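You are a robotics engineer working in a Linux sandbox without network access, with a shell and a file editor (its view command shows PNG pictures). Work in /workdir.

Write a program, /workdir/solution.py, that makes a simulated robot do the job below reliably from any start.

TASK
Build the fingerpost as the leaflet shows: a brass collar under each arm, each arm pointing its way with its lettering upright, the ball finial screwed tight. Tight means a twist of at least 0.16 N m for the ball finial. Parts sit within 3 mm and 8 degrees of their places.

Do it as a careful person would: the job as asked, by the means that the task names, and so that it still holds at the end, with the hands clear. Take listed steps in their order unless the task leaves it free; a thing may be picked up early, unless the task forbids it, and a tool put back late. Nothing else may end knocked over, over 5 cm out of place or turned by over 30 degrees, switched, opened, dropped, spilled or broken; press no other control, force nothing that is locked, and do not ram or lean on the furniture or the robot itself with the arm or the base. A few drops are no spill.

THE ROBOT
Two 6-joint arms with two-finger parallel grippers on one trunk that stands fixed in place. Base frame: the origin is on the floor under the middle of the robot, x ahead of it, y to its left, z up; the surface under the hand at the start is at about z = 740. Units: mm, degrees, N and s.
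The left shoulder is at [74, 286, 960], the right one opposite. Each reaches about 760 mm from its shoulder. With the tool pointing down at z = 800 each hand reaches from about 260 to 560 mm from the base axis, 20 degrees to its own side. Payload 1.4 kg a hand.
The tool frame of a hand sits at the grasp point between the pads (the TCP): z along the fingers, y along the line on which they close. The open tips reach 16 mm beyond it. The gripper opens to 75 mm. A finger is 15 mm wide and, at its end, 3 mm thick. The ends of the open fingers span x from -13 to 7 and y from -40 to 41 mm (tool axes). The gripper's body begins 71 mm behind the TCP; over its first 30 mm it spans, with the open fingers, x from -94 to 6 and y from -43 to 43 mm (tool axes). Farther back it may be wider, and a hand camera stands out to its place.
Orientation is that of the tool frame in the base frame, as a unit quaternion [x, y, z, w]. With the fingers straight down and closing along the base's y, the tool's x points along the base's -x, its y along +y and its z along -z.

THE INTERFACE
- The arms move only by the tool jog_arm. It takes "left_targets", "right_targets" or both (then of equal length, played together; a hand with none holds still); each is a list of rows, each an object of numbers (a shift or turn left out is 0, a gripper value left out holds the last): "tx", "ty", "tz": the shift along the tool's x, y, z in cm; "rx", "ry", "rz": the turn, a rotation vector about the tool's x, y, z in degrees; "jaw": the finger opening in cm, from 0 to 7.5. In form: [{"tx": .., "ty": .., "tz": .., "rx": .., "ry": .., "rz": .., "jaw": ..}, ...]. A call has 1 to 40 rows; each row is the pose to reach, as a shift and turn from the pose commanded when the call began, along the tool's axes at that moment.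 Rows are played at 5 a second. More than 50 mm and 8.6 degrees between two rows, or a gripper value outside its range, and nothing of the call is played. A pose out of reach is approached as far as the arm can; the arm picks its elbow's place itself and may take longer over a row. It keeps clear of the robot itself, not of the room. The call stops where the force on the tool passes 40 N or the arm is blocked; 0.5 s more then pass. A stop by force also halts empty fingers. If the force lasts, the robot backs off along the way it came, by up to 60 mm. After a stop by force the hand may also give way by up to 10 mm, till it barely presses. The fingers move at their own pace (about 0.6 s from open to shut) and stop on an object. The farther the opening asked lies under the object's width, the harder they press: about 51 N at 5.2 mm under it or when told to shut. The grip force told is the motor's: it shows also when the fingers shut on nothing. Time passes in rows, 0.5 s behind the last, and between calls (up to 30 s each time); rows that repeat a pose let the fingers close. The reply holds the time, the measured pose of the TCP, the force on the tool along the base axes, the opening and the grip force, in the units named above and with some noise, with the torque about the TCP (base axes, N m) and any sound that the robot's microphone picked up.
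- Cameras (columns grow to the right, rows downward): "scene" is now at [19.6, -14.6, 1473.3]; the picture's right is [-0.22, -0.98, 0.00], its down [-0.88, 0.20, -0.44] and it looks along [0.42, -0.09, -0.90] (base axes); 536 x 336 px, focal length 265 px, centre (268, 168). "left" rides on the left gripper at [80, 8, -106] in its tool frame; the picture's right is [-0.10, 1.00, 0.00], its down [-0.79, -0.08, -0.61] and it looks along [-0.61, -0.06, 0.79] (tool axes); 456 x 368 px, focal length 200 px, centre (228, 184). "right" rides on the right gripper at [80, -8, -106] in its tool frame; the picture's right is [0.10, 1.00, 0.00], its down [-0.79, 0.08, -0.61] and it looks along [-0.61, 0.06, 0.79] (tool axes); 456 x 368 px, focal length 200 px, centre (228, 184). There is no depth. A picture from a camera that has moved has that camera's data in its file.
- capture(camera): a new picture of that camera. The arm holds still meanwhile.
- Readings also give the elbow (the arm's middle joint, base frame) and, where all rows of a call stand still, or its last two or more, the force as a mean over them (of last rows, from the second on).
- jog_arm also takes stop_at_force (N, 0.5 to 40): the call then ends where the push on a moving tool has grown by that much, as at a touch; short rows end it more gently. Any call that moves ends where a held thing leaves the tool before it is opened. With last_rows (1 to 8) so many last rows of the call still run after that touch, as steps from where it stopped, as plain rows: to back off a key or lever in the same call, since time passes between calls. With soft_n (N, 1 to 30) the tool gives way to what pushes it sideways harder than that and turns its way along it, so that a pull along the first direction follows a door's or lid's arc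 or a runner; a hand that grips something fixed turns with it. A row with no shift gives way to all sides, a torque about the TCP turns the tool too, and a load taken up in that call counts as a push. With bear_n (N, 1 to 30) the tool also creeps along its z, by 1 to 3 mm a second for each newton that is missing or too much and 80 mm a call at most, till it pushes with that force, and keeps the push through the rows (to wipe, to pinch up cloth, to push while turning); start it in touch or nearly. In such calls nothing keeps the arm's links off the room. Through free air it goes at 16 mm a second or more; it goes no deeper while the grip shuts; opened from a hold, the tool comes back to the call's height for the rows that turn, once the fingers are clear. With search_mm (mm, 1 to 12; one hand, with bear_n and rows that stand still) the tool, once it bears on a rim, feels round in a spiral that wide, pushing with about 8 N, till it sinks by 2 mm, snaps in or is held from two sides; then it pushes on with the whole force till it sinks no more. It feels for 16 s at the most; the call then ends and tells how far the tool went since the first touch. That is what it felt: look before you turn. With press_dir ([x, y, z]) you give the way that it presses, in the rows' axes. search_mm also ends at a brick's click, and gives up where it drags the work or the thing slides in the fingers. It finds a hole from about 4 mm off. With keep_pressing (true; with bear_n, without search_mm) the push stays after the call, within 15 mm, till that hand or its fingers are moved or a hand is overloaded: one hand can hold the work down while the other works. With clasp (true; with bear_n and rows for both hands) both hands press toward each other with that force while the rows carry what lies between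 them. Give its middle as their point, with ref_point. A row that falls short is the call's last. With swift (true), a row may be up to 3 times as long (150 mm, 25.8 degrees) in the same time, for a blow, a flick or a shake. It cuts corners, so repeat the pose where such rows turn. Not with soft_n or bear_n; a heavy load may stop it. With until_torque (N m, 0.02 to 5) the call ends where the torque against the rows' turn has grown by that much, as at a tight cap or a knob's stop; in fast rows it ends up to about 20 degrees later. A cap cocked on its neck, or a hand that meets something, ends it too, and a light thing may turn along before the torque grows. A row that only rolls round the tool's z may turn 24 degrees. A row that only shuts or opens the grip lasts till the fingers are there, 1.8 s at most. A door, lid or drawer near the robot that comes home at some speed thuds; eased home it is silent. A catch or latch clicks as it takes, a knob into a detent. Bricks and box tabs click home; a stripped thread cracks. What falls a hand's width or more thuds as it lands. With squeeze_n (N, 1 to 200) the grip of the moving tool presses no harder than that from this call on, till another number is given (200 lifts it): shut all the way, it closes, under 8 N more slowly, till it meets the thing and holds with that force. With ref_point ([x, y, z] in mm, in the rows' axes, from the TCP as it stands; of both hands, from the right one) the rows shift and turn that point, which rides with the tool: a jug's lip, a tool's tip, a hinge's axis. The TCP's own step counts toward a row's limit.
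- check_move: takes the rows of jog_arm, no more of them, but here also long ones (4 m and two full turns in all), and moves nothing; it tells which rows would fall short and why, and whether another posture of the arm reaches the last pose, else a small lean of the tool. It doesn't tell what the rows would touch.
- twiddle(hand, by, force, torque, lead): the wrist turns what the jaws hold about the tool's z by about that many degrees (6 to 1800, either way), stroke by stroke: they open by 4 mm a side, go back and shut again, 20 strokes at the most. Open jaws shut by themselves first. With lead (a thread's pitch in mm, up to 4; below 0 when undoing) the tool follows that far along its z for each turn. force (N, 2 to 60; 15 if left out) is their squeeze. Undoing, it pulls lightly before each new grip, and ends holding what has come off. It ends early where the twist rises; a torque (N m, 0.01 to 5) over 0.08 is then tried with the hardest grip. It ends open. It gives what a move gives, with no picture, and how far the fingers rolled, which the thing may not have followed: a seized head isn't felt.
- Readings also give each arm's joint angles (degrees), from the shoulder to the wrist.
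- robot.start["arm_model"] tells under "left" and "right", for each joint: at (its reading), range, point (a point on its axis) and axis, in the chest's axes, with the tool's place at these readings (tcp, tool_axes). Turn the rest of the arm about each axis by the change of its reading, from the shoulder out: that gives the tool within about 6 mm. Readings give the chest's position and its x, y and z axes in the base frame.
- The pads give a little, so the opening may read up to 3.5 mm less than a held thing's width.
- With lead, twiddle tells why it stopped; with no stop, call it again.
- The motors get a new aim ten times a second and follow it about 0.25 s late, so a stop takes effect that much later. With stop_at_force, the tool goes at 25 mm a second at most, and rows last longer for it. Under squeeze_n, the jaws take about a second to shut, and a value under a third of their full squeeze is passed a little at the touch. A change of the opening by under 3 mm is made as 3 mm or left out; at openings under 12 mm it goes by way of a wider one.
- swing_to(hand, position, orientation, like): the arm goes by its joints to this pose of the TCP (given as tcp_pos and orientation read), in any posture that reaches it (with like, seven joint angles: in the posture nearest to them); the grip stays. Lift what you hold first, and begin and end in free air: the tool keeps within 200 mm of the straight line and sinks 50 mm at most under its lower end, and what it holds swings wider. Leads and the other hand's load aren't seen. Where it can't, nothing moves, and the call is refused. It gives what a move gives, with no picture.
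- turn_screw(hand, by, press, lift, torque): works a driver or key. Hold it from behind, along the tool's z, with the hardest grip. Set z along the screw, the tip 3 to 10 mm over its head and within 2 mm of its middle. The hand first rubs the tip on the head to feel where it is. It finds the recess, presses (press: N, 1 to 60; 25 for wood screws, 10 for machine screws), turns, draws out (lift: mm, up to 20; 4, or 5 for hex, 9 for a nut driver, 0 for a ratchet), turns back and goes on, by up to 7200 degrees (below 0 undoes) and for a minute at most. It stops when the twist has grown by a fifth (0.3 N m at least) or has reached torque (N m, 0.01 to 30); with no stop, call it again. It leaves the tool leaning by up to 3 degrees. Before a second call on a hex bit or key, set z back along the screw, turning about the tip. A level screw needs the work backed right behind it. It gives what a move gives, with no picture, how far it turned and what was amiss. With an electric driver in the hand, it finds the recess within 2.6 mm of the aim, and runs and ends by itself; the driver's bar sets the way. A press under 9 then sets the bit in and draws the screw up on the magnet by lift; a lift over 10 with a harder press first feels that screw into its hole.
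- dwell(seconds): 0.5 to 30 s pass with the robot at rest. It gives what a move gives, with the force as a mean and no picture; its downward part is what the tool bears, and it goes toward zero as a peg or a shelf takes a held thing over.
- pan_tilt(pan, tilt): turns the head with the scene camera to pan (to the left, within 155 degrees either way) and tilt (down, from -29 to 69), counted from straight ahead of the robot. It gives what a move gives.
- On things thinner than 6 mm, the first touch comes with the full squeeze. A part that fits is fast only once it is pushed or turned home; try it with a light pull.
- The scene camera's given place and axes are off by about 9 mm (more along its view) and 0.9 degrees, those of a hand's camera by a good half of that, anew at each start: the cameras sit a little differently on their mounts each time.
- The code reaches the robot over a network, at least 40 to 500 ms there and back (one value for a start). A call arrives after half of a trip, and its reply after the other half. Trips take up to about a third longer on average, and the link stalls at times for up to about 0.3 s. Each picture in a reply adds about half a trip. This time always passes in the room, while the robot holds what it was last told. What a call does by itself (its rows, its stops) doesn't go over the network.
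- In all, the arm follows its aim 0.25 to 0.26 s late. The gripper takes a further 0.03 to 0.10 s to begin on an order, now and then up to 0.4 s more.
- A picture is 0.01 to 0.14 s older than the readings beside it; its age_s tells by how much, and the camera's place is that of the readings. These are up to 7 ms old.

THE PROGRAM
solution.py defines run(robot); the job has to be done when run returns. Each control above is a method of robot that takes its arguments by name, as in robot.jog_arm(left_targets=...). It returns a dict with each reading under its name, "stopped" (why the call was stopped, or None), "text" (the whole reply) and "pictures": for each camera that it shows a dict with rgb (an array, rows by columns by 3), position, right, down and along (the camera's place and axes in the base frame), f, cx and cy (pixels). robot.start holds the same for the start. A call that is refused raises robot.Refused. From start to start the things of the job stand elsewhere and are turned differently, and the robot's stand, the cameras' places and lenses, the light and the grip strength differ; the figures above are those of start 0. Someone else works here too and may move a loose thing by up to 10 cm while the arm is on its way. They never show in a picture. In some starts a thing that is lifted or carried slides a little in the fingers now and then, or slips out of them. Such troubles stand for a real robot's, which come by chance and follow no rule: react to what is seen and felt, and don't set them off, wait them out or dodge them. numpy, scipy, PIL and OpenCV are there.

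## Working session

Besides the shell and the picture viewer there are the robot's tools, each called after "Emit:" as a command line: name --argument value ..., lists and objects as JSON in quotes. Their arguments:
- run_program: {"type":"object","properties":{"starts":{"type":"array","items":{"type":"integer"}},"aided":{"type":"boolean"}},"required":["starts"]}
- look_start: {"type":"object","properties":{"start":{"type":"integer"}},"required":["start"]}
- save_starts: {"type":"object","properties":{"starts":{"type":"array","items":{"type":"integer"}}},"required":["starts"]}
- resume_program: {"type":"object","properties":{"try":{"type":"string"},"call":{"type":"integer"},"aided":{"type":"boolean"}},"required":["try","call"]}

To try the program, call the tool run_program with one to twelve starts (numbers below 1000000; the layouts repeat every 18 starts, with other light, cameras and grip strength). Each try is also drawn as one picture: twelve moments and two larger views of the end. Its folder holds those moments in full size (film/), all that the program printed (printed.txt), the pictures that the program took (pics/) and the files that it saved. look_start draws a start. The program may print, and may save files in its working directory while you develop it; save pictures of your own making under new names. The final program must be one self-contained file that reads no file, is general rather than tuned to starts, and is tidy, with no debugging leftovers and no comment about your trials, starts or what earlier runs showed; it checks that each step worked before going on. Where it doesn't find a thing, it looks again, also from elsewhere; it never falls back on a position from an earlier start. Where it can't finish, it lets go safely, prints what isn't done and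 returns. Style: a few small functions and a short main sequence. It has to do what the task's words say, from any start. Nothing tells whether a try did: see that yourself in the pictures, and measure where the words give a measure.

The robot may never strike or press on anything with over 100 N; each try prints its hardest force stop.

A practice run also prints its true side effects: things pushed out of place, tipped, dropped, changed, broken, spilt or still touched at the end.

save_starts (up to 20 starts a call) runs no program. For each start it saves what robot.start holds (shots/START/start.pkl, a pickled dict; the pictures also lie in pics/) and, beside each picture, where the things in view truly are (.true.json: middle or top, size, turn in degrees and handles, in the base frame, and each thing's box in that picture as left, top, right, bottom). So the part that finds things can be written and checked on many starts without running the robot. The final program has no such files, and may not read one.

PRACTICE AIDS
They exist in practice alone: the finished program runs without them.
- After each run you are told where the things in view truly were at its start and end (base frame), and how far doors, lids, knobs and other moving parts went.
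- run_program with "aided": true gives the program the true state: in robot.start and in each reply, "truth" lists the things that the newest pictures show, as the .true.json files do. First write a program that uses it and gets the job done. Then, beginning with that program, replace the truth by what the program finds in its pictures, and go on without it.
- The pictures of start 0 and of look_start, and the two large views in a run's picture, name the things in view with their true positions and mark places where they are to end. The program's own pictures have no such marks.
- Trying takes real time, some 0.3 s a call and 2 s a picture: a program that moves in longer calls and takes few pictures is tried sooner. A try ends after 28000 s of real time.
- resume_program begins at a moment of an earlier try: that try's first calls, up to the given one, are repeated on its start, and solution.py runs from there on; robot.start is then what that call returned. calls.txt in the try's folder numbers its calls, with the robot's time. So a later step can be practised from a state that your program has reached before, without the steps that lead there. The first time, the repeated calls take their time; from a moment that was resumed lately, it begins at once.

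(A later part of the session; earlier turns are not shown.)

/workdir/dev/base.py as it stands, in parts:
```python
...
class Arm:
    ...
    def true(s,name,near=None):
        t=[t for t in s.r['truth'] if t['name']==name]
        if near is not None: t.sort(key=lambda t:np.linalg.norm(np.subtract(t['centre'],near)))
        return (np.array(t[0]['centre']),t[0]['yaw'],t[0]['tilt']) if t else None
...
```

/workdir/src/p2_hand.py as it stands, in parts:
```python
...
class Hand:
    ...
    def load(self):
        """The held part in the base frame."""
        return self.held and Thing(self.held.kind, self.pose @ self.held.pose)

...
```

```bash
cd /workdir; cat src/p4_calibrate.py src/p5_plan.py
```

```text
from p3_bench import *
# ---------------------------------------------------------------- calibration

def fingertips(views):
    """The pixels of the open fingers' tips: the highest that stay dark while the hand moves."""
    shades = np.percentile([view.rgb.mean(2) / np.median(view.rgb[:130]) for view in views], 80, axis=0)
    tips = []
    for left in (130, 228):
        patch = shades[120:200, left:left + 100]
        dark = patch < (np.percentile(patch, 4) + np.median(patch[:25])) / 2
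        _, labels, stats, _ = cv2.connectedComponentsWithStats(np.uint8(dark))
        rows, columns = np.nonzero(labels == 1 + stats[1:, cv2.CC_STAT_AREA].argmax())
        tips.append((left + columns[rows == rows.min()].mean(), 120 + rows.min()))
    return np.array(tips)


def solve_errors(hand, sightings, foot, spread):
    """Finds the errors of the readings, and the foot's place, from (joints, view, foot as seen) triples."""
    joints, views, seen = zip(*sightings)
    start, tips, values = foot.pose, fingertips(views), np.zeros(24)
    spreads = np.append(ERROR_SPREAD, [spread, spread, 0.01, 0.01, 0.01, spread / 4])

    def misfits(values):
        hand.correct(values[:18])
        foot.pose = nudged(start, values[18:])
        for view, pose in zip(views, hand.camera(np.array(joints))):
            view.pose = pose
        fixed = views[0].pixels(apply(hand.links(joints[0])[-1], grid([6.5], (-39, 39), [15])))
        return np.append(edge_misfits(views, matches, foot.pose), fixed - tips)

    for scales in ((30, 15, 8, 4, 2), (2, 1.5), (1.5, 1.5)):
        matches = [edge_matches(view, part, (), 3) for view, part in zip(views, seen)]
        worth = np.concatenate([match[3] * 12 / (len(match[3]) + 40) for match in matches] + [[2] * 4])
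        values = solve(misfits, worth, values, spreads, scales)
        left_over, seen = misfits(values), [foot] * len(views)
    return np.median(abs(left_over))


def varied(joints, count):
    """The indices of postures that differ much from each other, in the order of the wrist's roll."""
    chosen = [RANDOM.integers(len(joints))]
    while len(chosen) < count:
        chosen.append(norm((joints[:, None] - joints[chosen]) * (2, 1, 1, 1, 1, 0.7), axis=2).min(1).argmax())
    return sorted(set(chosen), key=lambda index: joints[index, 5])


def calibrate(bench, hand):
    """Looks at the foot from many postures to learn where the hand and its camera truly are."""
    foot = next(thing for thing in bench.loose if thing.kind == 'foot')
    first, spotted, sightings = not any(other.calibrated for other in bench.hands), at(foot.pose), []
    bench.park(bench.other(hand))
    poses, strain = bench.vantages(hand, foot.middle, leaning(HEADINGS, range(-10, 41, 10)),
                                   [(30, 0, 120), (60, 0, 110), (50, 0, 180)], bench.things(hand))
    joints = hand.joints_for(poses)
    easy = (joints[:, 2] > 38) & (strain < 0.3) & (abs(joints[:, 5]) < 85)
    for index in varied(joints[easy], 8):
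        hand.travel(poses[easy][index], bench.things(hand))
        view = hand.look()
        guesses = nudged(foot.pose, RANDOM.normal(0, 1, (1500, 6)) * [20, 20, 8, 0, 0, 4])
        seen = Thing('foot', likeliest(view, 'foot', guesses, np.array([5, 5, 5, 1.5, 1.5, 2]))[1])
        share = fit([view], seen, [10, 10, 10, 5, 5, 5], reaches=(6, 4, 3, 2, 2))
        dbg('cal', hand.joints, round(share, 2), step_to(foot.pose, seen.pose))  # dev
        if share > 0.5:
            sightings.append((hand.joints, view, seen))
    save('cal', views=[s[1] for s in sightings], joints=[s[0] for s in sightings], seen=[s[2] for s in sightings], mount=hand.mount, foot=foot)  # dev
    if len(sightings) < 5:
        raise Trouble('the foot is not where it was')
    residual = solve_errors(hand, sightings, foot, 15 if first else 2)
    dbg('calibrated', hand.name, round(residual, 2), hand.error, error=foot)  # dev
    if residual > 1:
        raise Trouble('the pictures of the foot do not agree')
    hand.calibrated = True
    if first:
        plates = [sum(likeness(view, 'foot', foot.pose @ twins('foot')) for _, view, _ in sightings)]
        dbg('plates', np.round(plates, 2).tolist())  # dev
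        foot.pose = foot.pose @ twins('foot')[np.argmax(plates)]
        bench.head_error += at(foot.pose) - spotted
        for thing in bench.things(but=foot):
            thing.pose = frame(at(foot.pose) - spotted) @ thing.pose
from p4_calibrate import *
# ---------------------------------------------------------------- choosing grips

SPARE, LIFT = 22, 45  # the opening beyond a part's width; the height of the way down to it


class Grips:
    """The ways to hold a part: tool poses in its frame, openings, and the costs of taking and of fitting it so."""

    def __init__(self, kind):
        around, sides = np.arange(-180, 180, 5), range(0, 360, 90)
        blade, across = grid((45, 75, 100), [0], [0]), leaning((0, 180), around)
        families = {  # width, points held, turns, depth of the point between the fingers, fit for building
            'foot': [(38, 33 * Z, leaning(sides, range(0, 41, 5)), 5, True)],
            'post': [(12, -135 * Z, leaning(sides, around), depth, True) for depth in (6, 12)],
            'collar': [(26, 0 * Z, leaning(HEADINGS, around), 13.5, True)],
            'finial': [(32, 0 * Z, leaning(HEADINGS, around), 6, True)],
        }.get(kind, [(24, 0 * Z, across, 6, True), (12, blade, across, 6, False),
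                     (26, blade, turn(X, 90) @ across, 7, False)])
        rows = [(pad, depth, width + SPARE, building) for width, points, turns, depth, building in families
                for pad in products(frame(points), turns)]
        self.pads, self.depths, self.openings, building = map(np.array, zip(*rows))
        self.kind, self.poses = kind, self.pads @ frame(-X - np.outer(self.depths, Z))
        self.taking = np.where(self.fitting(self.poses, self.openings), 0, np.inf)
        lean = np.degrees(np.arccos(np.clip(-self.poses[:, 2, 2], -1, 1)))
        best = {'post': 72, 'foot': 20}.get(kind, 30)
        suits = building & (self.poses[:, 2, 0] <= 0.01) & (abs(lean - best) < 21)
        self.building = np.where(suits, self.taking + ((lean - best) / 15) ** 2, np.inf)

    def fitting(self, poses, openings):
        """Which grips keep the hand clear of the part itself."""
        return clearance(poses, hand_spheres(openings.max()), [Thing(self.kind, np.eye(4))]) > 5

    def add_awkward(self, pose, efforts_at, count=40000):
        """Adds grips askew, at the very tips or with little play, for a part that can't be taken otherwise."""
        index = RANDOM.choice(np.flatnonzero((pose @ self.poses)[:, 2, 2] < -0.45), count)
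        turns = RANDOM.normal(0, 1, (count, 3)) * (20, 4, 20)
        depths, narrow = RANDOM.uniform(self.depths[index], 13.5), RANDOM.integers(0, 2, count)
        heights = RANDOM.uniform(0, 5 * (self.kind in ARMS), count)
        tools = raised(pose @ self.pads[index] @ frame(rotation=turns) @ frame(-X - np.outer(depths, Z)), heights)
        skews = (norm(turns[:, ::2], axis=1) / 14) ** 2 * (self.kind != 'finial')
        costs = skews + (depths - self.depths[index]) ** 2 / 25 + 2 * narrow
        openings, poses = self.openings[index] - 10 * narrow, inv(pose) @ tools
        totals = costs + efforts_at(tools, openings).min(0)
        best = np.argsort(totals)[:min(250, np.isfinite(totals).sum())]
        best = best[self.fitting(poses[best], openings[best])] if len(best) else best
        self.poses, self.openings = np.vstack([self.poses, poses[best]]), np.append(self.openings, openings[best])
        self.taking, self.building = np.append(self.taking, costs[best]), np.append(self.building, best + np.inf)


def efforts(bench, tools, openings, things, level=TABLE, rise=LIFT):
    """For each hand and tool pose, the cost of gripping there after coming down by `rise`."""
    costs = np.full((2, len(tools)), np.inf)
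    for opening in np.unique(openings):
        narrow, wide = hand_spheres(opening - 12), hand_spheres(opening)
        tips, body = np.vstack([narrow[narrow[:, 3] < 5], wide[wide[:, 3] < 5]]), wide[wide[:, 3] >= 5]
        above = np.flatnonzero((openings == opening) & (tools[:, 2, 2] < 0))
        above = above[headroom(tools[above], body) > level - TABLE + 5]
        above = above[headroom(tools[above], tips) > level - TABLE - 0.5]
        for number, hand in enumerate(bench.hands if len(above) else ()):
            strain = hand.strain(raised(tools[above, None], np.array([0, rise]))).max(1)
            index, strain = above[np.isfinite(strain)], strain[np.isfinite(strain)]
            if len(index):
                forearms = hand.links(hand.joints_for(tools[index]))[2]
                wider = np.min([clearance(tools[index], body, things), clearance(forearms, FOREARM, things),
                                clearance(raised(tools[index], rise), body, things),
                                2 * (headroom(tools[index], body) + TABLE - level)], 0)
                gaps = np.minimum(clearance(tools[index], tips, things), wider / 2 - 1)
                costs[number, index] = np.where(gaps > 0.5, strain + 5 * np.exp(-abs(gaps) / 3), np.inf)
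    return costs


def resting_places(bench, thing, count=40):
    """Some poses in which a part could be put down on the bare table."""
    stances = {'foot': [((0, 0, 0), 0)], 'finial': LYING['finial']}.get(thing.kind) or LYING[thing.kind][:1]
    if thing.kind in ARMS and thing.pose[2, 2] < 0.7:
        stances = stances + [((0, -90, 0), 12)]
    near, far = bench.room
    places = [place for place in grid(np.arange(near[0] + 70, 580, 20), np.arange(near[1], far[1], 20), [TABLE])
              if bench.level(place) == TABLE]
    poses = []
    for rotation, height in stances:
        stance = frame(height * Z, rotation)
        centred = frame(-Thing(thing.kind, stance).middle * (1, 1, 0)) @ stance
        some = frame(places, np.outer(RANDOM.uniform(0, 360, len(places)), Z)) @ centred
        spheres = part_spheres(thing.kind, np.eye(4))
        spread = apply(some, spheres[:, :3])[..., :2]
        room = np.minimum(clearance(some, spheres, bench.things(but=thing)),
                          np.minimum(spread - near, far - spread).min((1, 2)) + 15)
        poses += [some[i] for i in np.argsort(RANDOM.uniform(0, 20, len(some)) - room)[:count] if room[i] > 15]
    return poses


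def plan(bench, thing, goals, rise):
    """The next move on a part's way to a goal: hand, grip, opening, target, and whether that is the goal.

    Where no grip suits both ends, the way leads by resting places on the table.
    """
    grips, things = Grips(thing.kind), bench.things(but=thing)

    def efforts_here(tools, openings):
        return efforts(bench, tools, openings, things, bench.level(thing.middle))

    def costs_at(poses, extra, rise=LIFT):
        costs, usable = np.full((len(poses), 2, len(extra)), np.inf), np.isfinite(extra)
        for cost, pose in zip(costs, poses):
            tools = pose @ grips.poses[usable]
            cost[:, usable] = extra[usable] + efforts(bench, tools, grips.openings[usable], things, rise=rise)
        return costs

    taking = grips.taking + efforts_here(thing.pose @ grips.poses, grips.openings)
    if taking.min() > 2 or thing.kind == 'finial' and thing.pose[2, 2] < 0.7:
        grips.add_awkward(thing.pose, efforts_here)
        taking = grips.taking + efforts_here(thing.pose @ grips.poses, grips.openings)
    targets, costs = list(goals), costs_at(goals, grips.building, rise)
    if np.min(taking + costs) > 7:
        rests = resting_places(bench, thing)
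        staging, onward = costs_at(rests, grips.taking / 10), costs.min(0)
        for _ in range(2):
            via_rests = staging + (5 + (staging + onward).min((1, 2)))[:, None, None]
            onward = np.minimum(onward, via_rests.min(0))
        targets, costs = targets + rests, np.concatenate([costs, via_rests])
    if not np.isfinite(np.min(taking + costs)):
        raise Trouble(f'no way to take the {thing.kind} part')
    target, hand, grip = np.unravel_index(np.argmin(taking + costs), costs.shape)
    dbg('plan', thing.kind, 'hand', hand, 'cost %.1f' % np.min(taking + costs), 'take %.1f/%.1f' % (taking[hand, grip], grips.taking[grip]), 'w', grips.openings[grip], 'final' if target < len(goals) else 'stage', at(targets[target]), 'q', bench.hands[hand].joints_for(thing.pose @ grips.poses[grip]).round(), bench.hands[hand].joints_for(targets[target] @ grips.poses[grip]).round())  # dev
    return bench.hands[hand], grips.poses[grip], grips.openings[grip], targets[target], target < len(goals)
```

```bash
cd /workdir; cat src/p6_steps.py; cat solution.py; cat dev/harness.py dev/ed.py
```

```text
from p5_plan import *
# ---------------------------------------------------------------- taking and putting down

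def pick(bench, hand, thing, grip, opening):
    """Takes a part, after a last look from just above it."""
    bench.park(bench.other(hand))
    hand.travel(raised(thing.pose @ grip, LIFT), bench.things(hand))
    hand.jaw(opening)
    hand.settle(raised(thing.pose @ grip, LIFT - 10), 3)
    seen, view = Thing(thing.kind, thing.pose), hand.look()
    share = measure([view], seen, [3.5, 3.5, 1, 0.5, 0.5, 2], bench.built, at(thing.pose @ grip))
    dbg('pregrasp', thing.kind, round(share, 2), step_to(thing.pose, seen.pose), error=seen, view=view)  # dev
    if share < 0.45:
        raise Trouble(f'the {thing.kind} part has moved')
    thing.pose = seen.pose
    hand.settle(raised(thing.pose @ grip, 16), 1.5)
    hand.settle(thing.pose @ grip, 1, 3)
    dbg('  grip', step_to(hand.pose, thing.pose @ grip), hand.force)  # dev
    hand.jaw(0)
    if hand.opening < 6:
        raise Trouble(f'the fingers missed the {thing.kind} part')
    bench.loose.remove(thing)
    hand.held, hand.source, hand.release = Thing(thing.kind, inv(grip)), thing.pose, opening
    hand.settle(raised(hand.pose, LIFT), 8, 3)
    dbg('  lifted', hand.opening, hand.force)  # dev


def inspect(hand):
    """Measures how the part lies in the fingers."""
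    view, seen = hand.look(), Thing(hand.held.kind, hand.held.pose)
    view.pose = inv(hand.pose) @ view.pose
    share = measure([view], seen, [2, 1, 2, 0.7, 5, 0.7], pivot=8 * Z)
    dbg('  inspect', round(share, 2), step_to(hand.held.pose, seen.pose))  # dev
    if share > 0.4:
        hand.held = seen


def let_go(hand):
    """Opens the fingers and draws them back."""
    hand.held = None
    hand.jaw(hand.release)
    hand.move(hand.pose @ frame(-50 * Z))


def put(bench, hand, target):
    """Sets the held part down on the table."""
    hand.travel(hand.holding_at(raised(target, LIFT)), bench.things(hand))
    if hand.held.kind == 'finial' or target[2, 0] > 0.7:
        inspect(hand)
    hand.settle(hand.holding_at(raised(target, 10)), 2, 3)
    hand.move(hand.holding_at(raised(target, -4)), 4)
    dbg('  put', step_to(hand.load.pose, target), hand.force)  # dev
    bench.loose.append(Thing(hand.held.kind, target))
    let_go(hand)


def take(bench, kind, goals, rise=LIFT):
    """Takes a part with a grip that suits one of the goals; gives the hand and that goal."""
    for _ in range(5):
        thing = bench.find(kind)
        hand, grip, opening, target, is_goal = plan(bench, thing, goals, rise)
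        pick(bench, hand, thing, grip, opening)
        if is_goal:
            return hand, target
        put(bench, hand, target)
    raise Trouble(f'the {kind} part does not come to lie within reach')


# ---------------------------------------------------------------- fitting parts together

HOVER, GUIDED = 22, 50  # how far above its socket a part is measured, and how far down the post it is led


def side_views(bench, hand, point):
    """Two pictures of the point under the held part, about at right angles; the other hand helps."""
    watcher, views = bench.other(hand), []
    turns = products(leaning(HEADINGS, range(35, 86, 10)), turn(Z, (-90, 0, 90)))
    lowered = [Thing(thing.kind, raised(thing.pose, -30)) for thing in (Thing('hand', hand.pose), hand.load)]
    poses, strain = bench.vantages(watcher, point, turns, grid([55], [0], (55, 90, 130, 180)),
                                   bench.things(watcher) + lowered)
    rays = point - at(poses @ watcher.mount)
    ways, slopes = np.radians(yaw_of(rays)), -rays[:, 2] / norm(rays, axis=1)
    around, screens = point + grid((-14, 14), (-14, 14), (-10, 25)), [Thing('hand', hand.pose)]
    costs = (strain + norm(rays, axis=1) / 80 + 10 * (slopes - 0.4) ** 2
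             + [4 * hidden(around, point - ray, screens).mean() for ray in rays])
    if hand.held.kind == 'post':
        pairs = costs + costs[:, None] + 6 * np.cos(ways - ways[:, None]) ** 2
        chosen = np.unravel_index(pairs.argmin(), pairs.shape)
    else:
        chosen = [np.argmin(costs + 6 * np.cos(ways - np.radians(yaw_of(point - at(hand.pose @ hand.mount)))) ** 2)]
    for index in chosen:
        watcher.travel(poses[index], bench.things(watcher))
        views.append(watcher.look())
        views[-1].cover(fingers(hand.opening) + [BODY], hand.pose, 3)
    dbg('  views', *[(round(np.degrees(ways[i])), round(norm(rays[i])), round(float(costs[i]), 1)) for i in chosen], 'own', yaw_of(point - at(hand.pose @ hand.mount)).round())  # dev
    return views if len(views) == 2 else views + [hand.look()]


def align(bench, hand, base, point):
    """Measures the held part against the base, whose socket is at the point; gives the correction."""
    views, part, above = side_views(bench, hand, point), hand.load, frame(point + HOVER * Z)
    save('align', views=views, part=part, base=base, point=point, built=bench.built, tool=hand.pose)  # dev
    others = [thing for thing in bench.built if thing is not base]
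    for view in views:
        seen = Thing(base.kind, base.pose)
        share = measure([view], seen, [3.5, 3.5, 2, 0.7, 0.7, 3], others + [part], point)
        dbg('  base', base.kind, round(share, 2), step_to(frame(point), seen.pose @ inv(base.pose) @ frame(point)))  # dev
        if share < 0.35:
            raise Trouble(f'the {base.kind} part is not where it was')
        view.pose = frame(point - apply(seen.pose @ inv(base.pose), point[None])[0]) @ view.pose
    share = measure(views, part, [4, 4, 3, 2.5, 2.5, 2.5], bench.built, at(above))
    step = step_to(above, part.pose @ inv(hand.load.pose) @ above)
    dbg('  part', part.kind, round(share, 2), step, rel=(part, base))  # dev
    if share < 0.35:
        raise Trouble(f'the {part.kind} part is not seen in the fingers')
    hand.held.pose = inv(hand.pose) @ part.pose
    return step


def wiggle(depth):
    """Steps that press down by the depth while circling and rocking a little."""
    phases = np.linspace(0, 4 * np.pi, 13)[1:]
    east, north = 2 * np.sin(phases / 4) * [np.cos(phases), np.sin(phases)]
    return np.c_[east, north, -np.minimum(2 * phases, depth), 0 * east, 0 * east, 1.5 * north]


def enter(bench, hand, base, socket, rim):
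    """Lowers the held part until it has sunk past the pose in which it would rest on the socket's rim."""
    kind = hand.held.kind
    hand.travel(hand.holding_at(raised(rim, HOVER + 8)), bench.things(hand))
    for attempt in range(7):
        hand.settle(hand.holding_at(raised(rim, HOVER)), 1.5, 3)
        step = align(bench, hand, base, socket)
        if attempt < 2 and max(norm(step[:3]) / 7, norm(step[3:]) / 4) > 1:
            continue
        aim = hand.holding_at(nudged(rim, RANDOM.normal(0, 0.2 * attempt, 6) * (1, 1, 0, 0, 0, 3)))
        for height in (17, 13, 10, 7, 4, 2, 0):
            hand.move(raised(aim, height))
        dbg('  at rim', step_to(rim, hand.load.pose), hand.force)  # dev
        hand.trace(nudged(hand.pose, wiggle(10), socket))
        dbg('  pressed', step_to(rim, hand.load.pose), hand.force)  # dev
        if at(rim)[2] - at(hand.load.pose)[2] > (1.8 if kind == 'finial' else 4):
            return bench.park(bench.other(hand))
        hand.trace(raised(hand.pose, np.array([10, 20, 28])))
    raise Trouble(f'the {kind} part does not go on')


def fit_on(bench, part, base, socket):
    """Takes a part, enters it at the base's socket and leads it toward its seat; gives the hand."""
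    rim = raised(part.pose, socket[2] - corners_of(part.kind)[:, 2].min() - at(part.pose)[2])
    depth = min(at(rim)[2] - at(part.pose)[2], GUIDED)
    hand, goal = take(bench, part.kind, raised(rim, -depth) @ twins(part.kind), depth + HOVER + 8)
    enter(bench, hand, base, socket, raised(goal, depth))
    if part.kind != 'finial':
        hand.move(hand.holding_at(goal), 6)
        dbg('  lowered', step_to(goal, hand.load.pose), hand.force)  # dev
    return hand


def strokes(hand, ball):
    """The tool's poses along the easiest clockwise stroke round the ball."""
    starts = products(frame(ball), leaning(HEADINGS, (30, 35, 40)), frame(-X - 6 * Z))
    arcs = nudged(starts[:, None], np.outer(np.linspace(0, -105, 15), (0, 0, 0, 0, 0, 1)), ball)
    return arcs[np.argmin(hand.strain(arcs).max(1) - starts[:, 2, 0])]


def screw(hand):
    """Turns the entered finial down, stroke by stroke, until its twist rises well over what the job asks."""
    ball, twists = at(hand.load.pose), []
    arc = strokes(hand, ball)
    first = (yaw_of(hand.pose[:3, 2]) - yaw_of(arc[-1, :3, 2]) + 180) % 360 - 180
    hand.trace(nudged(hand.pose, np.outer(np.linspace(0, -max(first, 10), 10), (0, 0, 0, 0, 0, 1)), ball))
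    hand.held = None
    for stroke in range(34):
        arc = raised(arc, -105 / 360 * (stroke < 21))
        hand.jaw(hand.release)
        hand.trace(arc[np.argmin(norm(step_to(hand.pose, arc)[:, 3:], axis=1))::-1])
        hand.settle(arc[0], 1.5, 3)
        hand.jaw(0, 23)
        if hand.opening < 24:
            raise Trouble('the finial is not on the stud')
        hand.trace(arc[1:])
        twists.append(abs(hand.moment[2]))
        dbg('  stroke', stroke, hand.opening, hand.moment.round(2).tolist(), hand.force, step_to(arc[-1], hand.pose))  # dev
        if stroke > 3 and twists[-1] > np.median(twists) + 0.2:
            return let_go(hand)
    raise Trouble('the finial does not get tight')


def sits(bench, part):
    """Tells by a look from the side whether the part is in its place."""
    hand = min(bench.hands, key=lambda hand: norm(at(hand.pose) - at(part.pose)))
    seen, view = Thing(part.kind, part.pose), bench.look_at(hand, at(part.pose), 70, 50)
    share = measure([view], seen, [2.5, 2.5, 3, 0.7, 0.7, 3], bench.built)
    dbg('  seat', part.kind, round(share, 2), round(likeness(view, part.kind, seen.pose[None])[0], 2), step_to(part.pose, seen.pose), error=seen, view=view)  # dev
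    return share > 0.4


# ---------------------------------------------------------------- the steps of the leaflet

def place_foot(bench):
    """Sets the foot where both hands reach the top of the post."""
    foot = next(thing for thing in bench.loose if thing.kind == 'foot')
    ideal = np.array([max(385, bench.room[0][0] + 60), 0, TABLE])
    places = frame(ideal + grid(range(0, 41, 10), range(-80, 81, 10), [0]))
    room = clearance(places, part_spheres('foot', np.eye(4)) + (0, 0, 0, 20), bench.things(but=foot))
    best = places[np.argmax(np.minimum(room, 15) - norm(at(places) - ideal, axis=1) / 3)]
    put(bench, *take(bench, 'foot', best @ twins('foot')))
    foot = bench.find('foot')
    bench.loose.remove(foot)
    bench.built.append(foot)


def add(bench, part, base, socket):
    hand = fit_on(bench, part, base, socket)
    screw(hand) if part.kind == 'finial' else let_go(hand)
    sits(bench, part)
    bench.built.append(part)
import sys; sys.path.insert(0,'/workdir/dev')
from harness import *
from p6_steps import *
def run(robot):
    b=Bench(spy(robot)); b.survey()
    for h in b.hands: calibrate(b,h)
    place_foot(b); checkpoint(b,'foot')
    foot=b.built[0]; post=Thing('post',raised(foot.pose,POST_TOP))
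    add(b,post,foot,at(foot.pose)+BOSS*Z); checkpoint(b,'post')
    for i,(c,a) in enumerate(ARMS.items()):
        add(b,Thing('collar',raised(foot.pose,BOSS+TIER*i+6)),post,at(post.pose))
        add(b,Thing(c,raised(foot.pose,BOSS+TIER*i+25)@turn(Z,a)),post,at(post.pose)); checkpoint(b,c)
    add(b,Thing('finial',raised(post.pose,26.5)),b.built[-1],at(post.pose)+STUD*Z)
    b.park()
"""dev only: truth comparison, logging, checkpoints"""
import builtins,time,os,copy
from truth import *
def out(*a):
    with open('log.txt','a') as f: print(*a,file=f)
class Spy:
    def __init__(s,robot): s._r=robot; s.start=robot.start; s.Refused=robot.Refused; s.n=0; s.t=0; s.truth=[]; s.last=None; s.pics=[]
    def __getattr__(s,k):
        f=getattr(s._r,k)
        def g(**a):
            r=f(**a); s.n+=1; s.t=r.get('time',s.t)
            if 'truth' in r and k=='capture': T=r['truth']; s.raw=T if isinstance(T,list) else T['things']; s.truth=things_of(s.raw)
            if k=='capture': s.pics.append((s.n,a['camera'],r['pictures'][a['camera']]))
            else:
                s.last=r
                x=[l for l in r['text'].split('\n') if l and not l.startswith(('left','right','time','chest','head'))]
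                if x: out('      [%d] %s'%(s.n,' | '.join(x)[:200]))
            del s.pics[:-3]
            return r
        return g
SPY=[None]; OFF=[np.zeros(3)]; SAVED=[0]
def true_of(t):
    c=[u for u in SPY[0].truth if u.kind==t.kind]
    return min(c,key=lambda u:norm(u.middle-t.middle)) if c else None
def err(t):
    u=true_of(t)
    if u is None: return ''
    d=t.middle-u.middle; ax=2 if t.kind in('post','finial') else 0
    a=np.degrees(np.arccos(np.clip(t.pose[:3,ax]@u.pose[:3,ax],-1,1)))
    return 'ERR %s'%(d-OFF[0])+('' if t.kind in('collar','finial','tray') else ' %.1f'%a)
def save(tag,**k):
    for v in k.values():
        for w in (v if isinstance(v,list) else [v]):
            if hasattr(w,'shades'): w.shades={}
    def small(v):
        if isinstance(v,list): return [small(w) for w in v]
        if hasattr(v,'shades'): w=copy.copy(v); w.rgb=np.float16(v.rgb); w.neutral=(np.dstack([-np.diff(np.log(v.rgb+.05)),np.log(v.rgb+.05).max(2)])-v.tints)[0,0]; w.tints=None; w.free=np.uint8(v.free); return w.__dict__
        if hasattr(v,'kind'): return (v.kind,v.pose)
        return v
    os.makedirs('d',exist_ok=True); SAVED[0]+=1
    pickle.dump({a:small(b) for a,b in dict(k,truth=SPY[0].truth).items()},open('d/%04d_%s.pkl'%(SPY[0].n,tag),'wb'))
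def dbg(*a,error=None,view=None,rel=None):
    if rel and true_of(rel[0]) and true_of(rel[1]): a=a+('REL',(rel[0].middle-rel[1].middle)-(true_of(rel[0]).middle-true_of(rel[1]).middle),'true',(at(true_of(rel[0]).pose)-at(true_of(rel[1]).pose)))
    if a[0]=='calibrated' and a[1]=='right' and true_of(error): OFF[0]=error.middle-true_of(error).middle; a=a+('OFF',OFF[0])
    out('%4d %4.0fs'%(SPY[0].n,SPY[0].t),*a,err(error) if error is not None else '')
    if view is not None: save(a[0].strip(),view=view,thing=error)
builtins.dbg=dbg; builtins.save=save
def checkpoint(bench,tag):
    r=bench.robot; bench.robot=None
    for h in bench.hands: h.robot=None
    pickle.dump((bench,r.start,OFF[0],r.n),open('cp_%s.pkl'%tag,'wb')); bench.robot=r
    for h in bench.hands: h.robot=r
    dbg('CHECKPOINT',tag,'cpu %.0f'%time.process_time())
def restore(robot,f):
    bench,st,OFF[0],n=pickle.load(open(f,'rb')); r=SPY[0]=Spy(robot); r.start=st; r.n=n; bench.robot=r
    rep=r.dwell(seconds=.5)
    for h in bench.hands: h.robot=r; h.note(rep)
    return bench
def spy(robot): SPY[0]=Spy(robot); return SPY[0]
def sub(f,a,b):
    f='/workdir/src/'+f; s=open(f).read(); assert s.count(a)==1,(f,a,s.count(a)); open(f,'w').write(s.replace(a,b))
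def between(f,a,z,b):
    "replace from a up to (not including) z; z=None: to the end"
    f='/workdir/src/'+f; s=open(f).read(); assert s.count(a)==1,(f,a,s.count(a)); i=s.index(a); j=len(s) if z is None else s.index(z,i+len(a)); open(f,'w').write(s[:i]+b+s[j:])
```

```bash
cd /workdir; ls; ls runs | tail -12; ls runs/026_start0; cat dev/truth.py dev/pic.py dev/show.py dev/va.py; tail -150 runs/026_start0/log.txt | cut -c1-220
```

```text
dev
pics
runs
shots
solution.py
src
start0
022_start16
022_start3
023_start16
024_start16
025_start0
025_start16
025_start3
025_start5
026_start0
026_start16
026_start3
026_start5
calls.txt
cp_blue.pkl
cp_foot.pkl
cp_green.pkl
cp_post.pkl
cp_red.pkl
cp_white.pkl
cp_yellow.pkl
d
film
film.png
log.txt
pics
printed.txt
solution.py
import sys,json,glob,pickle; sys.path.insert(0,'/workdir/src')
from p0_geometry import *
np.set_printoptions(precision=1,suppress=True,linewidth=220)
def thing_of(t):
    n=t['name']; c=np.array(t['centre'],float)
    if t.get('size') is None: return None
    yaw,tilt=t['yaw'],t['tilt']; R=turn(Z,yaw)
    if 'foot' in n: return Thing('foot',frame(c-22*Z)@turn(Z,yaw-90))
    if n.endswith('sign arm'): return Thing(n.split()[0],frame(c)@R@turn(X,tilt)@frame(-59*X))
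    if 'collar' in n and 'tray' not in n: return Thing('collar',frame(c)@R@turn(X,tilt))
    if 'post' in n and 'leaflet' not in n: return Thing('post',frame(c)@R@turn(X,tilt)@frame(105*Z))
    if 'finial' in n: return Thing('finial',frame(c)@R@turn(X,-tilt)@frame(5*Z))
    if 'tray' in n: return Thing('tray',frame([c[0],c[1],740])@turn(Z,yaw+90))
    if 'leaflet' in n: return Thing('leaflet',frame([c[0],c[1],740])@turn(Z,yaw+90)@frame(-96.5*X))
def things_of(ts): return [x for x in map(thing_of,ts) if x]
def layout(s):
    tr={}
    for f in glob.glob(f'/workdir/shots/{s}/pics/*.true.json'):
        for t in json.load(open(f))['things']: tr[(t['name'],tuple(t['centre']))]=t
    return things_of(tr.values())
if __name__=='__main__':
  for s in range(18):
    L=layout(s); g=lambda k:[t for t in L if t.kind==k]
    f=lambda t,ax:'(%d,%d,%d)'%(*at(t.pose)[:2],yaw_of(t.pose[:3,ax]*(1 if ax==0 else -1)))
    print(s,'foot',*[f(t,0) for t in g('foot')],'green',*[f(t,0) for t in g('green')],'fin',*[f(t,2) for t in g('finial')],'leaf',*[f(t,0) for t in g('leaflet')],'trays',*[f(t,0) for t in g('tray')],'collars',*sorted(['(%d,%d)'%tuple(at(t.pose)[:2]) for t in g('collar') if at(t.pose)[2]<748]))
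from show import *
from p2_hand import camera_pose
def loadpic(f):
    j=json.load(open(f.replace('.png','.json'))); j=dict(j); j['rgb']=cv2.imread(f)[...,::-1].copy(); return j
def picview(f):
    p=loadpic(f); cam=f.split('_')[-1][:-4]; import os
    return View(p,camera_pose(p),loadpic(os.path.dirname(f)+'/000_%s.png'%cam))
def unview(d):
    v=View.__new__(View); v.__dict__.update(d); v.rgb=np.float32(v.rgb); v.free=np.float32(v.free); v.tints=tints(v.rgb)-v.neutral; v.shades={}; return v
def load(f):
    d=pickle.load(open(f,'rb'))
    def big(v):
        if isinstance(v,list): return [big(w) for w in v]
        if isinstance(v,dict) and 'rgb' in v: return unview(v)
        if isinstance(v,tuple) and len(v)==2 and isinstance(v[0],str): return Thing(*v)
        return v
    return {k:big(v) for k,v in d.items()}
def cpload(run,tag):
    import p3_bench
    b,st,off,n=pickle.load(open('/workdir/runs/%s/cp_%s.pkl'%(run,tag),'rb')); b.start=st; b.off=off; return b
def calview(b,f,opening=75):
    p=loadpic(f); h=b.hands[int('left' in f)]; h.read_pose=camera_pose(p)@inv(h.mount)
    v=View(p,h.camera(h.joints),b.start['pictures'][h.name]); v.cover(fingers(opening)+[BODY],h.pose,3); return v
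from truth import *
from p1_vision import *
def draw(view,things,s=2,col=(0,255,0),im=None,gam=.7):
    if im is None: im=cv2.resize((255*np.clip(view.rgb[...,::-1]*(0.6+0.4*view.free[...,None]),0,1)**gam).astype('u1'),None,fx=s,fy=s,interpolation=cv2.INTER_CUBIC)
    for t in things:
        P=edge_matches(view,t,[],2)[0]
        for x,y in (view.pixels(apply(t.pose,P))+.5)*s-.5: cv2.circle(im,(int(round(x)),int(round(y))),0 if s<4 else 1,col,-1)
    return im
def crop(view,things,r=45,s=4,centre=None,text='',**k):
    im=draw(view,things,s,**k); c=view.pixels((at(things[0].pose) if centre is None else centre)[None])[0]
    im=cv2.getRectSubPix(im,(2*r*s,2*r*s),tuple(float(v) for v in np.clip((c+.5)*s,0,2000))); cv2.putText(im,text,(2,12),0,.45,(0,255,255),1); return im
def sheet(ims,cols,f='/workdir/dev/m0.png'):
    ims=list(ims)
    while len(ims)%cols: ims.append(ims[0]*0)
    cv2.imwrite(f,np.vstack([np.hstack(ims[i:i+cols]) for i in range(0,len(ims),cols)]))
from pic import *
def showalign(f,r=60,s=4):
    d=load(f); ims=[]
    for v in d['views']: ims.append(crop(v,[d['base'],d['part']],r,s,d['point']))
    return ims
if __name__=='__main__':
    sheet(sum([showalign(f) for f in sys.argv[1:]],[]),4)
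 227  340s   at rim [-0.1 -0.7  0.7 -0.  -0.  -0.1] [-2.8 -1.5 -1.8] 
 228  343s   pressed [ 0.3 -0.5 -8.5 -0.3 -0.  -0.3] [-2.4 -0.9 -2.9] 
 230  349s   lowered [ 2.  -0.4  5.   0.4 -0.5 -0.1] [1.9 1.1 2.8] 
      [231] heard: thud
 234  356s   seat collar 0.9 0.6 [ 2.  -0.4  0.5  0.2 -0.   0.1] ERR [ 1.  -0.6  0.1]
 237  364s locate yellow 30 0.76 0.95 ERR [0.2 0.3 0.4] 0.6
 237  364s   beside tray 0.58 ERR [3.7 7.  0. ]
 237  364s   beside red 0.95 ERR [ 1.3  1.1 -0.2] 0.5
 237  364s plan yellow hand 1 cost 4.1 take 1.8/0.0 w 46 final [385.5   0.2 936.7] q [ 17.  17. 129.  45.  22. 112.] [-39.  32.  59.  76.  19.  49.] 
 241  370s pregrasp yellow 0.87 [-1.3  1.1 -0.1  0.   0.1  0.6] ERR [-0.5  1.4  0.3] 1.2
 245  375s   grip [ 0.8  0.1 -0.3  0.3 -0.5 -0.5] [-1.5 -1.8  5.7] 
 247  377s   lifted 23.5 [-0.4 -0.1 -2.5] 
 253  392s   views (2, 237, 4.1) own -95.0 
 254  392s   base post 0.8 [-1.   0.8 -0.3  0.  -0.   0.2] 
 254  392s   base post 0.83 [ 0.6  1.2 -0.6 -0.  -0.2 -1.6] 
 254  392s   part yellow 0.85 [-1.  -2.6  0.6  0.  -0.9  0.5] REL [ 0.6 -1.   0.6] true [-1. -1. 33.] 
 261  400s   at rim [-0.4 -0.7 -2.5  0.1  0.1 -0.1] [ 4.8 -3.3  1.5] 
 262  402s   pressed [ -0.4  -1.4 -11.4   0.1   0.1  -0.3] [-0.7  1.1 -0.7] 
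 264  410s   lowered [-1.2 -0.5 -1.3  0.4  0.2 -0.1] [ 2.3 -2.1  1.1] 
 268  416s   seat yellow 0.85 0.75 [-0.4 -1.5  0.8 -0.4 -0.3 -0.4] ERR [-1.2 -0.7  0.6] 0.2
 268  416s CHECKPOINT yellow cpu 43 
 271  423s locate collar 30 0.88 0.97 ERR [-0.9 -1.7  0.4]
 271  423s   beside rests 0.44 
 271  423s   beside collar 0.93 ERR [-0.1 -2.1 -1.1]
 271  423s plan collar hand 0 cost 0.6 take 0.0/0.0 w 48 final [385.5   0.2 929.5] q [ -8.  29. 112.  28.  34.  70.] [41. 16. 86. 45. -2.  0.] 
 276  429s pregrasp collar 0.89 [ 0.7  0.4 -0.8  0.   0.   0. ] ERR [-0.2 -1.4 -0.3]
 279  432s   grip [-0.4 -0.5  0.   0.2  0.1 -0.2] [0.2 0.7 1.7] 
 281  435s   lifted 24.2 [ 0.6  0.2 -2.2] 
 288  448s   views (-51, 163, 3.0) own 48.0 
 289  448s   base post 0.82 [-2.5 -1.2  3.3 -0.2  0.5 -0.8] 
 289  448s   base post 0.85 [ 0.6  0.6  1.2 -0.2 -0.1 -0. ] 
 289  448s   part collar 0.81 [-0.8 -0.7 -0.1  1.3 -0.5 -0.1] REL [ 0.3 -1.5  1.3] true [-2.  1. 25.] 
 296  455s   at rim [ 0.8  0.  -3.3 -0.   0.2 -0. ] [1.  0.2 0.7] 
 297  458s   pressed [  0.1  -1.1 -14.7  -0.2   0.2  -0.1] [-2.9 -1.7 -2.3] 
 299  465s   lowered [ 1.2 -1.   3.6  0.3 -0.2 -0.1] [1.6 1.6 1.6] 
 303  469s   seat collar 0.81 0.56 [ 1.5 -1.   0.9  0.1  0.   0.1] ERR [ 0.4 -1.2  0.5]
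 306  477s locate green 30 0.84 0.93 ERR [ 4.1 -2.4  0.6] 0.1
 306  477s plan green hand 1 cost 1.5 take 0.6/0.0 w 46 final [385.5   0.2 936.7] q [ -7.  70.  35.  58. -37. -61.] [-49.  21.  79.  54. -29. -41.] 
 310  483s pregrasp green 0.93 [ 0.7  0.3  0.5  0.2 -0.   0.5] ERR [ 4.4 -1.8  1.3] 0.6
 318  490s   grip [ 1.6 -0.   0.5 -0.  -0.2 -0. ] [-6.4  0.7  1.6] 
 321  494s   lifted 23.5 [12.2 -2.2 -2.1] 
 327  506s   views (82, 198, 3.7) own -4.0 
 328  506s   base post 0.83 [-0.3  0.2 -0.8  0.  -0.3 -5.7] 
 328  506s   base post 0.88 [ 1.1 -1.2  0.2 -0.2 -0.  -2.1] 
 328  506s   part green 0.87 [-0.9  1.5  1.2  0.3 -0.4  1.4] REL [0.1 1.6 2. ] true [-1.  0. 31.] 
 335  513s   at rim [-0.4 -0.3 -0.   0.1  0.1 -0.1] [ 1.6 -1.3 -0.1] 
 336  516s   pressed [ 0.  -1.5 -9.1 -0.1 -0.2 -0.4] [ 4.9 -4.8  0.6] 
 338  522s   lowered [ 0.7 -1.   5.3 -0.2 -0.2  0. ] [ 2.3 -3.6  1.5] 
 342  529s   seat green 0.87 0.72 [ 1.8  0.1  0.4 -0.1 -0.1 -0.7] ERR [ 0.8  0.7 -0. ] 0.1
 342  529s CHECKPOINT green cpu 52 
 345  536s locate collar 30 0.9 0.95 ERR [ 0.9 -0.6  0.2]
 345  536s   beside tray 0.45 ERR [-8.1 -3.2  0. ]
 345  536s   beside collar 0.84 ERR [ 0.1 -2.9 -1. ]
 345  536s plan collar hand 0 cost 0.6 take 0.0/0.0 w 48 final [385.5   0.2 929.5] q [-17.  32. 108.  26.  32.  63.] [41. 16. 86. 45. -2.  0.] 
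 349  541s pregrasp collar 0.92 [ 0.  -0.5 -0.6  0.1  0.   0. ] ERR [ 1.  -1.2 -0.5]
 354  546s   grip [-1.4  0.9  0.1  0.1 -0.1  0. ] [0.  0.2 1. ] 
 356  548s   lifted 24.5 [ 0.7  0.7 -3.6] 
 363  561s   views (-51, 163, 3.0) own 47.0 
 364  561s   base post 0.65 [-2.5 -0.2  0.2 -0.3  0.5 -1. ] 
 364  561s   base post 0.84 [ 0.5  0.8  1.1 -0.1 -0.  -0.4] 
 364  561s   part collar 0.78 [-0.9 -1.8 -0.3 -0.4 -0.6  0. ] REL [ 0.5 -0.3  0.1] true [-2.  0. 26.] 
 371  568s   at rim [ 0.8  0.5 -0.4  0.1 -0.3 -0.1] [1.2 1.6 0.7] 
 372  571s   pressed [  1.   -1.8 -14.9  -0.3   0.2  -0.5] [2.6 1.6 0.5] 
 374  577s   lowered [ 1.4  0.   4.5 -0.1 -0.3  0. ] [1.1 0.3 1. ] 
 378  582s   seat collar 0.89 0.61 [-0.1  0.9  1.3  0.1  0.1  0.1] ERR [-0.1  0.7  1. ]
 381  589s locate red 30 0.61 0.96 ERR [0.1 0.9 0. ] 0.8
 381  589s   beside white 0.89 ERR [0.1 1.5 0.8] 0.6
 381  589s plan red hand 1 cost 1.3 take 0.4/0.0 w 46 final [385.5   0.2 936.7] q [ -7.  24. 121.  40. -36. -94.] [-36.  26.  70.  65.  27.  49.] 
 385  596s pregrasp red 0.91 [ 2.3 -0.4  0.2  0.   0.2 -0. ] ERR [2.3 0.5 0.2] 0.8
 393  603s   grip [ 0.1 -0.5  0.2 -0.1  0.   0.2] [-0.5  0.9  1.4] 
 395  606s   lifted 23.5 [-1.2  1.  -3.1] 
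 401  620s   views (6, 163, 3.7) own -94.0 
 402  620s   base post 0.76 [-0.7  2.2  1.4 -0.2 -0.  -1.2] 
 402  620s   base post 0.92 [-0.1  0.2 -0.1 -0.  -0.1 -2.1] 
 402  620s   part red 0.87 [-0.2 -0.5  1.2 -0.1 -0.3 -0.2] REL [0.2 0.2 1.1] true [-1. -1. 35.] 
 409  627s   at rim [ 0.5  0.1  0.  -0.1 -0.1  0.1] [ 1.7 -0.6  2.1] 
 410  630s   pressed [-0.8 -0.3 -9.2 -0.2 -0.7 -0.1] [ 7.7 -4.   2.2] 
 412  637s   lowered [ 0.9  0.4  3.  -0.2 -0.2  0.4] [-0.1 -0.8  0.4] 
 416  641s   seat red 0.68 0.6 [-0.6 -0.7  0.6 -0.4 -0.1  0.2] ERR [-2.4 -1.   2.1] 0.8
 416  641s CHECKPOINT red cpu 61 
 419  648s locate collar 30 0.9 0.96 ERR [ 1.  -1.5 -0. ]
 419  648s   beside tray 0.6 ERR [-9.1 -3.2  0. ]
 419  648s   beside rests 0.28 
 419  648s plan collar hand 0 cost 1.0 take 0.1/0.0 w 48 final [385.5   0.2 941.6] q [-22.  22. 124.  25.  34.  73.] [ 35.  24.  71.  65. -28. -46.] 
 424  655s pregrasp collar 0.88 [-1.2 -1.3 -0.8  0.1  0.  -0. ] ERR [-0.2 -2.8 -0.8]
 429  660s   grip [-1.   1.2 -0.3  0.3  0.1 -0.1] [2.6 0.1 1. ] 
 431  662s   lifted 24.5 [-0.6  0.8 -3.4] 
 436  675s   views (-20, 163, 3.0) own 93.0 
 437  675s   base post 0.69 [ 1.2 -3.1  1.6 -0.3  0.1 -0. ] 
 437  675s   base post 0.85 [ 1.7  1.5  1.5 -0.  -0.1 -0.2] 
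 437  675s   part collar 0.74 [-2.1 -2.6 -1.7 -1.4  0.6 -0. ] REL [ 0.2 -0.8 -0.8] true [-4. -2. 27.] 
 444  682s   at rim [ 0.5 -1.1  1.9 -0.1 -0.2  0.2] [6.5 5.1 2.7] 
 445  685s   pressed [ 0.7 -1.6 -9.7 -0.3 -0.2  0.1] [-1.1 -0.6 -1.9] 
 447  691s   lowered [ 0.3  0.5  4.3  0.1 -0.5  0.1] [1.9 0.7 2.4] 
 451  695s   seat collar 0.83 0.72 [ 2.9 -0.   0.3  0.2 -0.2 -0.1] ERR [ 1.9  0.7 -0.1]
 454  703s locate white 30 0.48 0.88 ERR [0.2 0.8 0.4] 0.7
 454  703s plan white hand 1 cost 2.5 take 0.9/0.0 w 46 final [385.5   0.2 960.6] q [ 13.  35.  99.  57.  28. 108.] [-37.  29.  59.  76.  23.  49.] 
 458  710s pregrasp white 0.85 [-0.9  1.7 -0.  -0.1  0.3  0.3] ERR [-0.3  2.5  0.5] 1.0
 461  713s   grip [ 0.1 -0.1 -0.6  0.2 -0.1 -0.3] [-1.  -0.8  2.6] 
 463  715s   lifted 23.5 [-0.1 -0.5 -2.8] 
 469  728s   views (2, 237, 4.1) own -95.0 
 470  728s   base post 0.84 [-1.   1.4  0.4 -0.  -0.   0.3] 
 470  728s   base post 0.87 [ 1.4  1.5  0.1 -0.   0.  -0.6] 
 470  728s   part white 0.81 [-1.9 -3.   0.5  0.2 -0.6  0.4] REL [-0.5 -1.1  0.3] true [ 0.  0. 36.] 
 477  735s   at rim [ 0.5 -0.4 -2.5 -0.   0.1 -0.2] [ 1.7 -2.   1.3] 
 478  738s   pressed [ 0.  -0.8 -8.5 -0.3 -0.1 -0.4] [ 0.5 -1.1  0.5] 
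 480  744s   lowered [ 1.2 -1.8  1.6 -0.4  0.1 -0.2] [ 3.3 -1.5  2.1] 
 484  749s   seat white 0.85 0.46 [ 2.2  0.5  1.   0.1 -0.1 -0.2] ERR [0.6 1.2 1.3] 0.6
 484  749s CHECKPOINT white cpu 72 
 487  757s locate finial 30 0.72 0.91 ERR [ 1.9 -1.2 -0.6]
 487  757s   beside tray 0.41 ERR [-9.1 -3.2  0. ]
 487  757s plan finial hand 0 cost 5.9 take 0.4/0.0 w 54 stage [ 429.4 -182.8  766. ] q [-26.  41. 103. -11. -17. -13.] [ -2.  58.  70.  63. -41.  26.] 
 492  772s pregrasp finial 0.94 [-1.2 -2.8  0.3  0.   0.1 -0.5] ERR [ 0.7 -4.1 -0.3]
 497  777s   grip [-1.5  1.1 -0.5  0.4  0.2  0.1] [-0.2  0.1  1.1] 
 500  780s   lifted 28.5 [-0.5  1.5 -5.4] 
 502  785s   inspect 0.75 [ 0.8  0.3  0.3 -0.  -0.2 -0. ] 
 506  790s   put [-2.3  0.1 -2.1 -0.5  0.2  0.2] [1.8 0.2 1.5] 
 510  796s locate finial 30 0.68 0.91 ERR [-0.2 -0.1 -0.5]
 510  796s plan finial hand 0 cost 0.3 take 0.1/0.0 w 54 final [ 385.5    0.2 1000.1] q [  9.  36.  96.  37. -33. -65.] [41. 16. 71. 60. -2.  0.] 
 515  804s pregrasp finial 0.86 [ 1.  -1.5  0.  -0.   0.   0. ] ERR [ 0.8 -1.6 -0.5]
 522  810s   grip [-0.4 -0.   0.7 -0.1 -0.1  0.1] [-2.3 -0.2  1.3] 
 524  813s   lifted 30.0 [-0.9 -0.1 -3.6] 
 529  823s   views (-51, 163, 2.1) own 48.0 
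 530  823s   base white 0.75 [ 0.9 -2.   4.4 -0.   0.1 -1.1] 
 530  823s   base white 0.86 [ 2.1 -0.4  0.6  0.2 -0.  -0.2] 
 530  823s   part finial 0.91 [-2.4  0.5  0.2  0.2  1.2  0.4] REL [ 0.2 -0.1 -0.3] true [-3.  1. 72.] 
 537  830s   at rim [ 0.3  0.5  1.7  0.1 -0.3 -0.1] [3.2 3.  1.3] 
 538  833s   pressed [-0.1 -0.4 -2.4  1.2 -0.4 -0.3] [1.7 1.9 3.2] 
 545  858s   stroke 0 30.5 [0.04, -0.02, 0.12] [-2.5 -5.1  0. ] [ 0.7  0.3 -0.4  0.8  0.2  0.4] 
 550  875s   stroke 1 30.5 [0.05, -0.02, 0.07] [-4.  -6.  -0.3] [ 1.6  0.6  0.1  0.7 -0.1  0.2] 
 556  892s   stroke 2 30.5 [0.05, 0.03, 0.09] [-2.4 -4.6  0. ] [ 1.   1.   1.2  0.4 -0.4  0.1] 
 562  910s   stroke 3 30.5 [-0.01, -0.07, 0.05] [-1.3 -5.  -0.4] [ 1.1  0.4  0.8  0.6 -0.2  0.3] 
 567  926s   stroke 4 30.5 [0.02, -0.04, 0.12] [-1.8 -5.1 -1.2] [ 0.7  0.5  0.   0.6 -0.3  0.5] 
 572  943s   stroke 5 30.5 [0.07, 0.0, 0.1] [-2.5 -4.3  0.3] [ 0.9  1.5  0.5  0.6 -0.2  0.3] 
 576  958s   stroke 6 30.5 [-0.02, -0.02, 0.07] [2.2 3.9 0.3] [ 1.2 -0.4 -0.1  0.5  0.1 -0.1] 
 582  976s   stroke 7 30.5 [0.01, -0.13, 0.1] [-5.8 -8.5 -0.8] [ 1.4 -0.3 -1.4  0.6 -0.1 -0.1] 
 587  993s   stroke 8 30.5 [-0.01, 0.01, 0.12] [-2.2 -3.9  0.8] [ 0.3  1.1 -0.1  0.6 -0.3  0.4] 
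 591 1008s   stroke 9 30.5 [0.07, 0.03, 0.08] [-2.3 -4.5  0.4] [ 0.5  1.  -0.7  1.1 -0.2  0.5] 
 598 1026s   stroke 10 30.5 [0.18, -0.04, 0.09] [-3.9 -7.2 -5. ] [ 0.3  2.  -2.4  1.   0.6  0.1] 
 603 1043s   stroke 11 30.5 [0.02, -0.01, 0.11] [-2.8 -5.   0.4] [-0.1 -0.2 -0.2  0.6 -0.1  0.2] 
 608 1060s   stroke 12 30.5 [0.06, 0.02, 0.09] [0.9 2.  0.4] [ 1.8  0.6 -0.2  0.8  0.3 -0. ] 
 613 1076s   stroke 13 30.5 [0.08, -0.04, 0.1] [-3.4 -5.7  1.4] [ 0.4  1.  -1.   0.3  0.3  0.4] 
 617 1092s   stroke 14 30.5 [0.05, 0.01, 0.08] [2.3 2.3 1.2] [-0.1  0.1  0.   0.8  0.1  0.1] 
 622 1108s   stroke 15 30.5 [0.03, -0.02, 0.1] [-2.5 -4.5  1. ] [ 1.  -0.1 -0.3  0.7  0.1  0.5] 
 627 1124s   stroke 16 30.2 [0.06, -0.01, 0.12] [-2.4 -4.   0.3] [ 1.6  0.9 -0.5  0.7  0.2  0.2] 
 632 1141s   stroke 17 30.5 [0.01, -0.12, 0.04] [-2.5 -3.7 -0.8] [ 0.6  0.6 -0.6  0.8  0.3  0.1] 
 638 1159s   stroke 18 30.5 [0.15, -0.07, 0.09] [-4.3 -8.3 -5.7] [-0.1  2.1 -2.6  0.6  0.8  0.2] 
 643 1176s   stroke 19 30.5 [0.02, -0.1, 0.1] [-0.7 -2.2 -0.1] [ 0.8  0.1 -0.9  1.   0.   0.6] 
 650 1194s   stroke 20 30.5 [0.07, 0.01, 0.46] [-2.7 -8.5  0.1] [ 0.8  1.7 -1.2  0.   0.3  1.3] 
 654 1200s   seat finial 0.74 0.71 [ 2.8  1.5  0.4 -0.1  0.  -0.3] ERR [ 2.7  1.3 -0.5]
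```

View /workdir/start0/pics/000_scene.png

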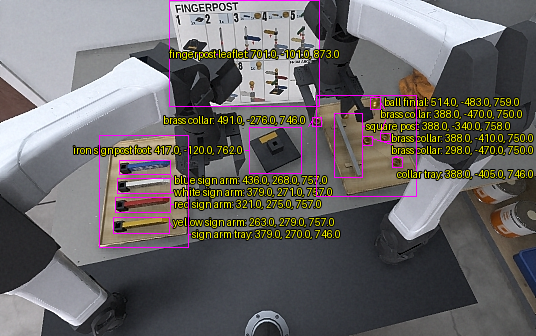

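```bash
cd /workdir; ls shots shots/0 shots/0/pics; python -c "
import json
j=json.load(open('shots/0/pics/000_scene.true.json'))
print(j.keys())
for t in j['things'][:4]: print(t)
"; ls dev/*.png | head -30; cat runs/026_start0/printed.txt | tail -30
```

```text
shots:
0
1
10
11
12
13
14
15
16
17
2
3
4
5
6
7
8
9

shots/0:
pics
start.pkl

shots/0/pics:
000_left.json
000_left.png
000_left.true.json
000_right.json
000_right.png
000_right.true.json
000_scene.json
000_scene.png
000_scene.true.json
dict_keys(['time_s', 'things'])
{'name': 'iron signpost foot', 'centre': [417.0, -120.0, 762.0], 'size': [120.0, 120.0, 44.0], 'yaw': 105.0, 'tilt': 0, 'foot_top_z': [740.0, 784.0], 'box': [249, 127, 301, 173]}
{'name': 'square post', 'centre': [388.0, -340.0, 758.0], 'size': [12.0, 12.0, 230.0], 'yaw': 90.0, 'tilt': 90, 'foot_top_z': [752.0, 764.0], 'box': [334, 113, 362, 177]}
{'name': 'brass collar', 'centre': [491.0, -276.0, 746.0], 'size': [26.0, 26.0, 12.0], 'yaw': 131.0, 'tilt': 0, 'foot_top_z': [740.0, 752.0], 'box': [312, 117, 321, 126]}
{'name': 'blue sign arm', 'centre': [436.0, 268.0, 757.0], 'size': [142.0, 24.0, 26.0], 'yaw': -94.0, 'tilt': 0, 'foot_top_z': [744.0, 770.0], 'box': [119, 160, 170, 174]}
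dev/m0.png
dev/m1.png
dev/v.png
dev/v2.png
dev/v3.png
```

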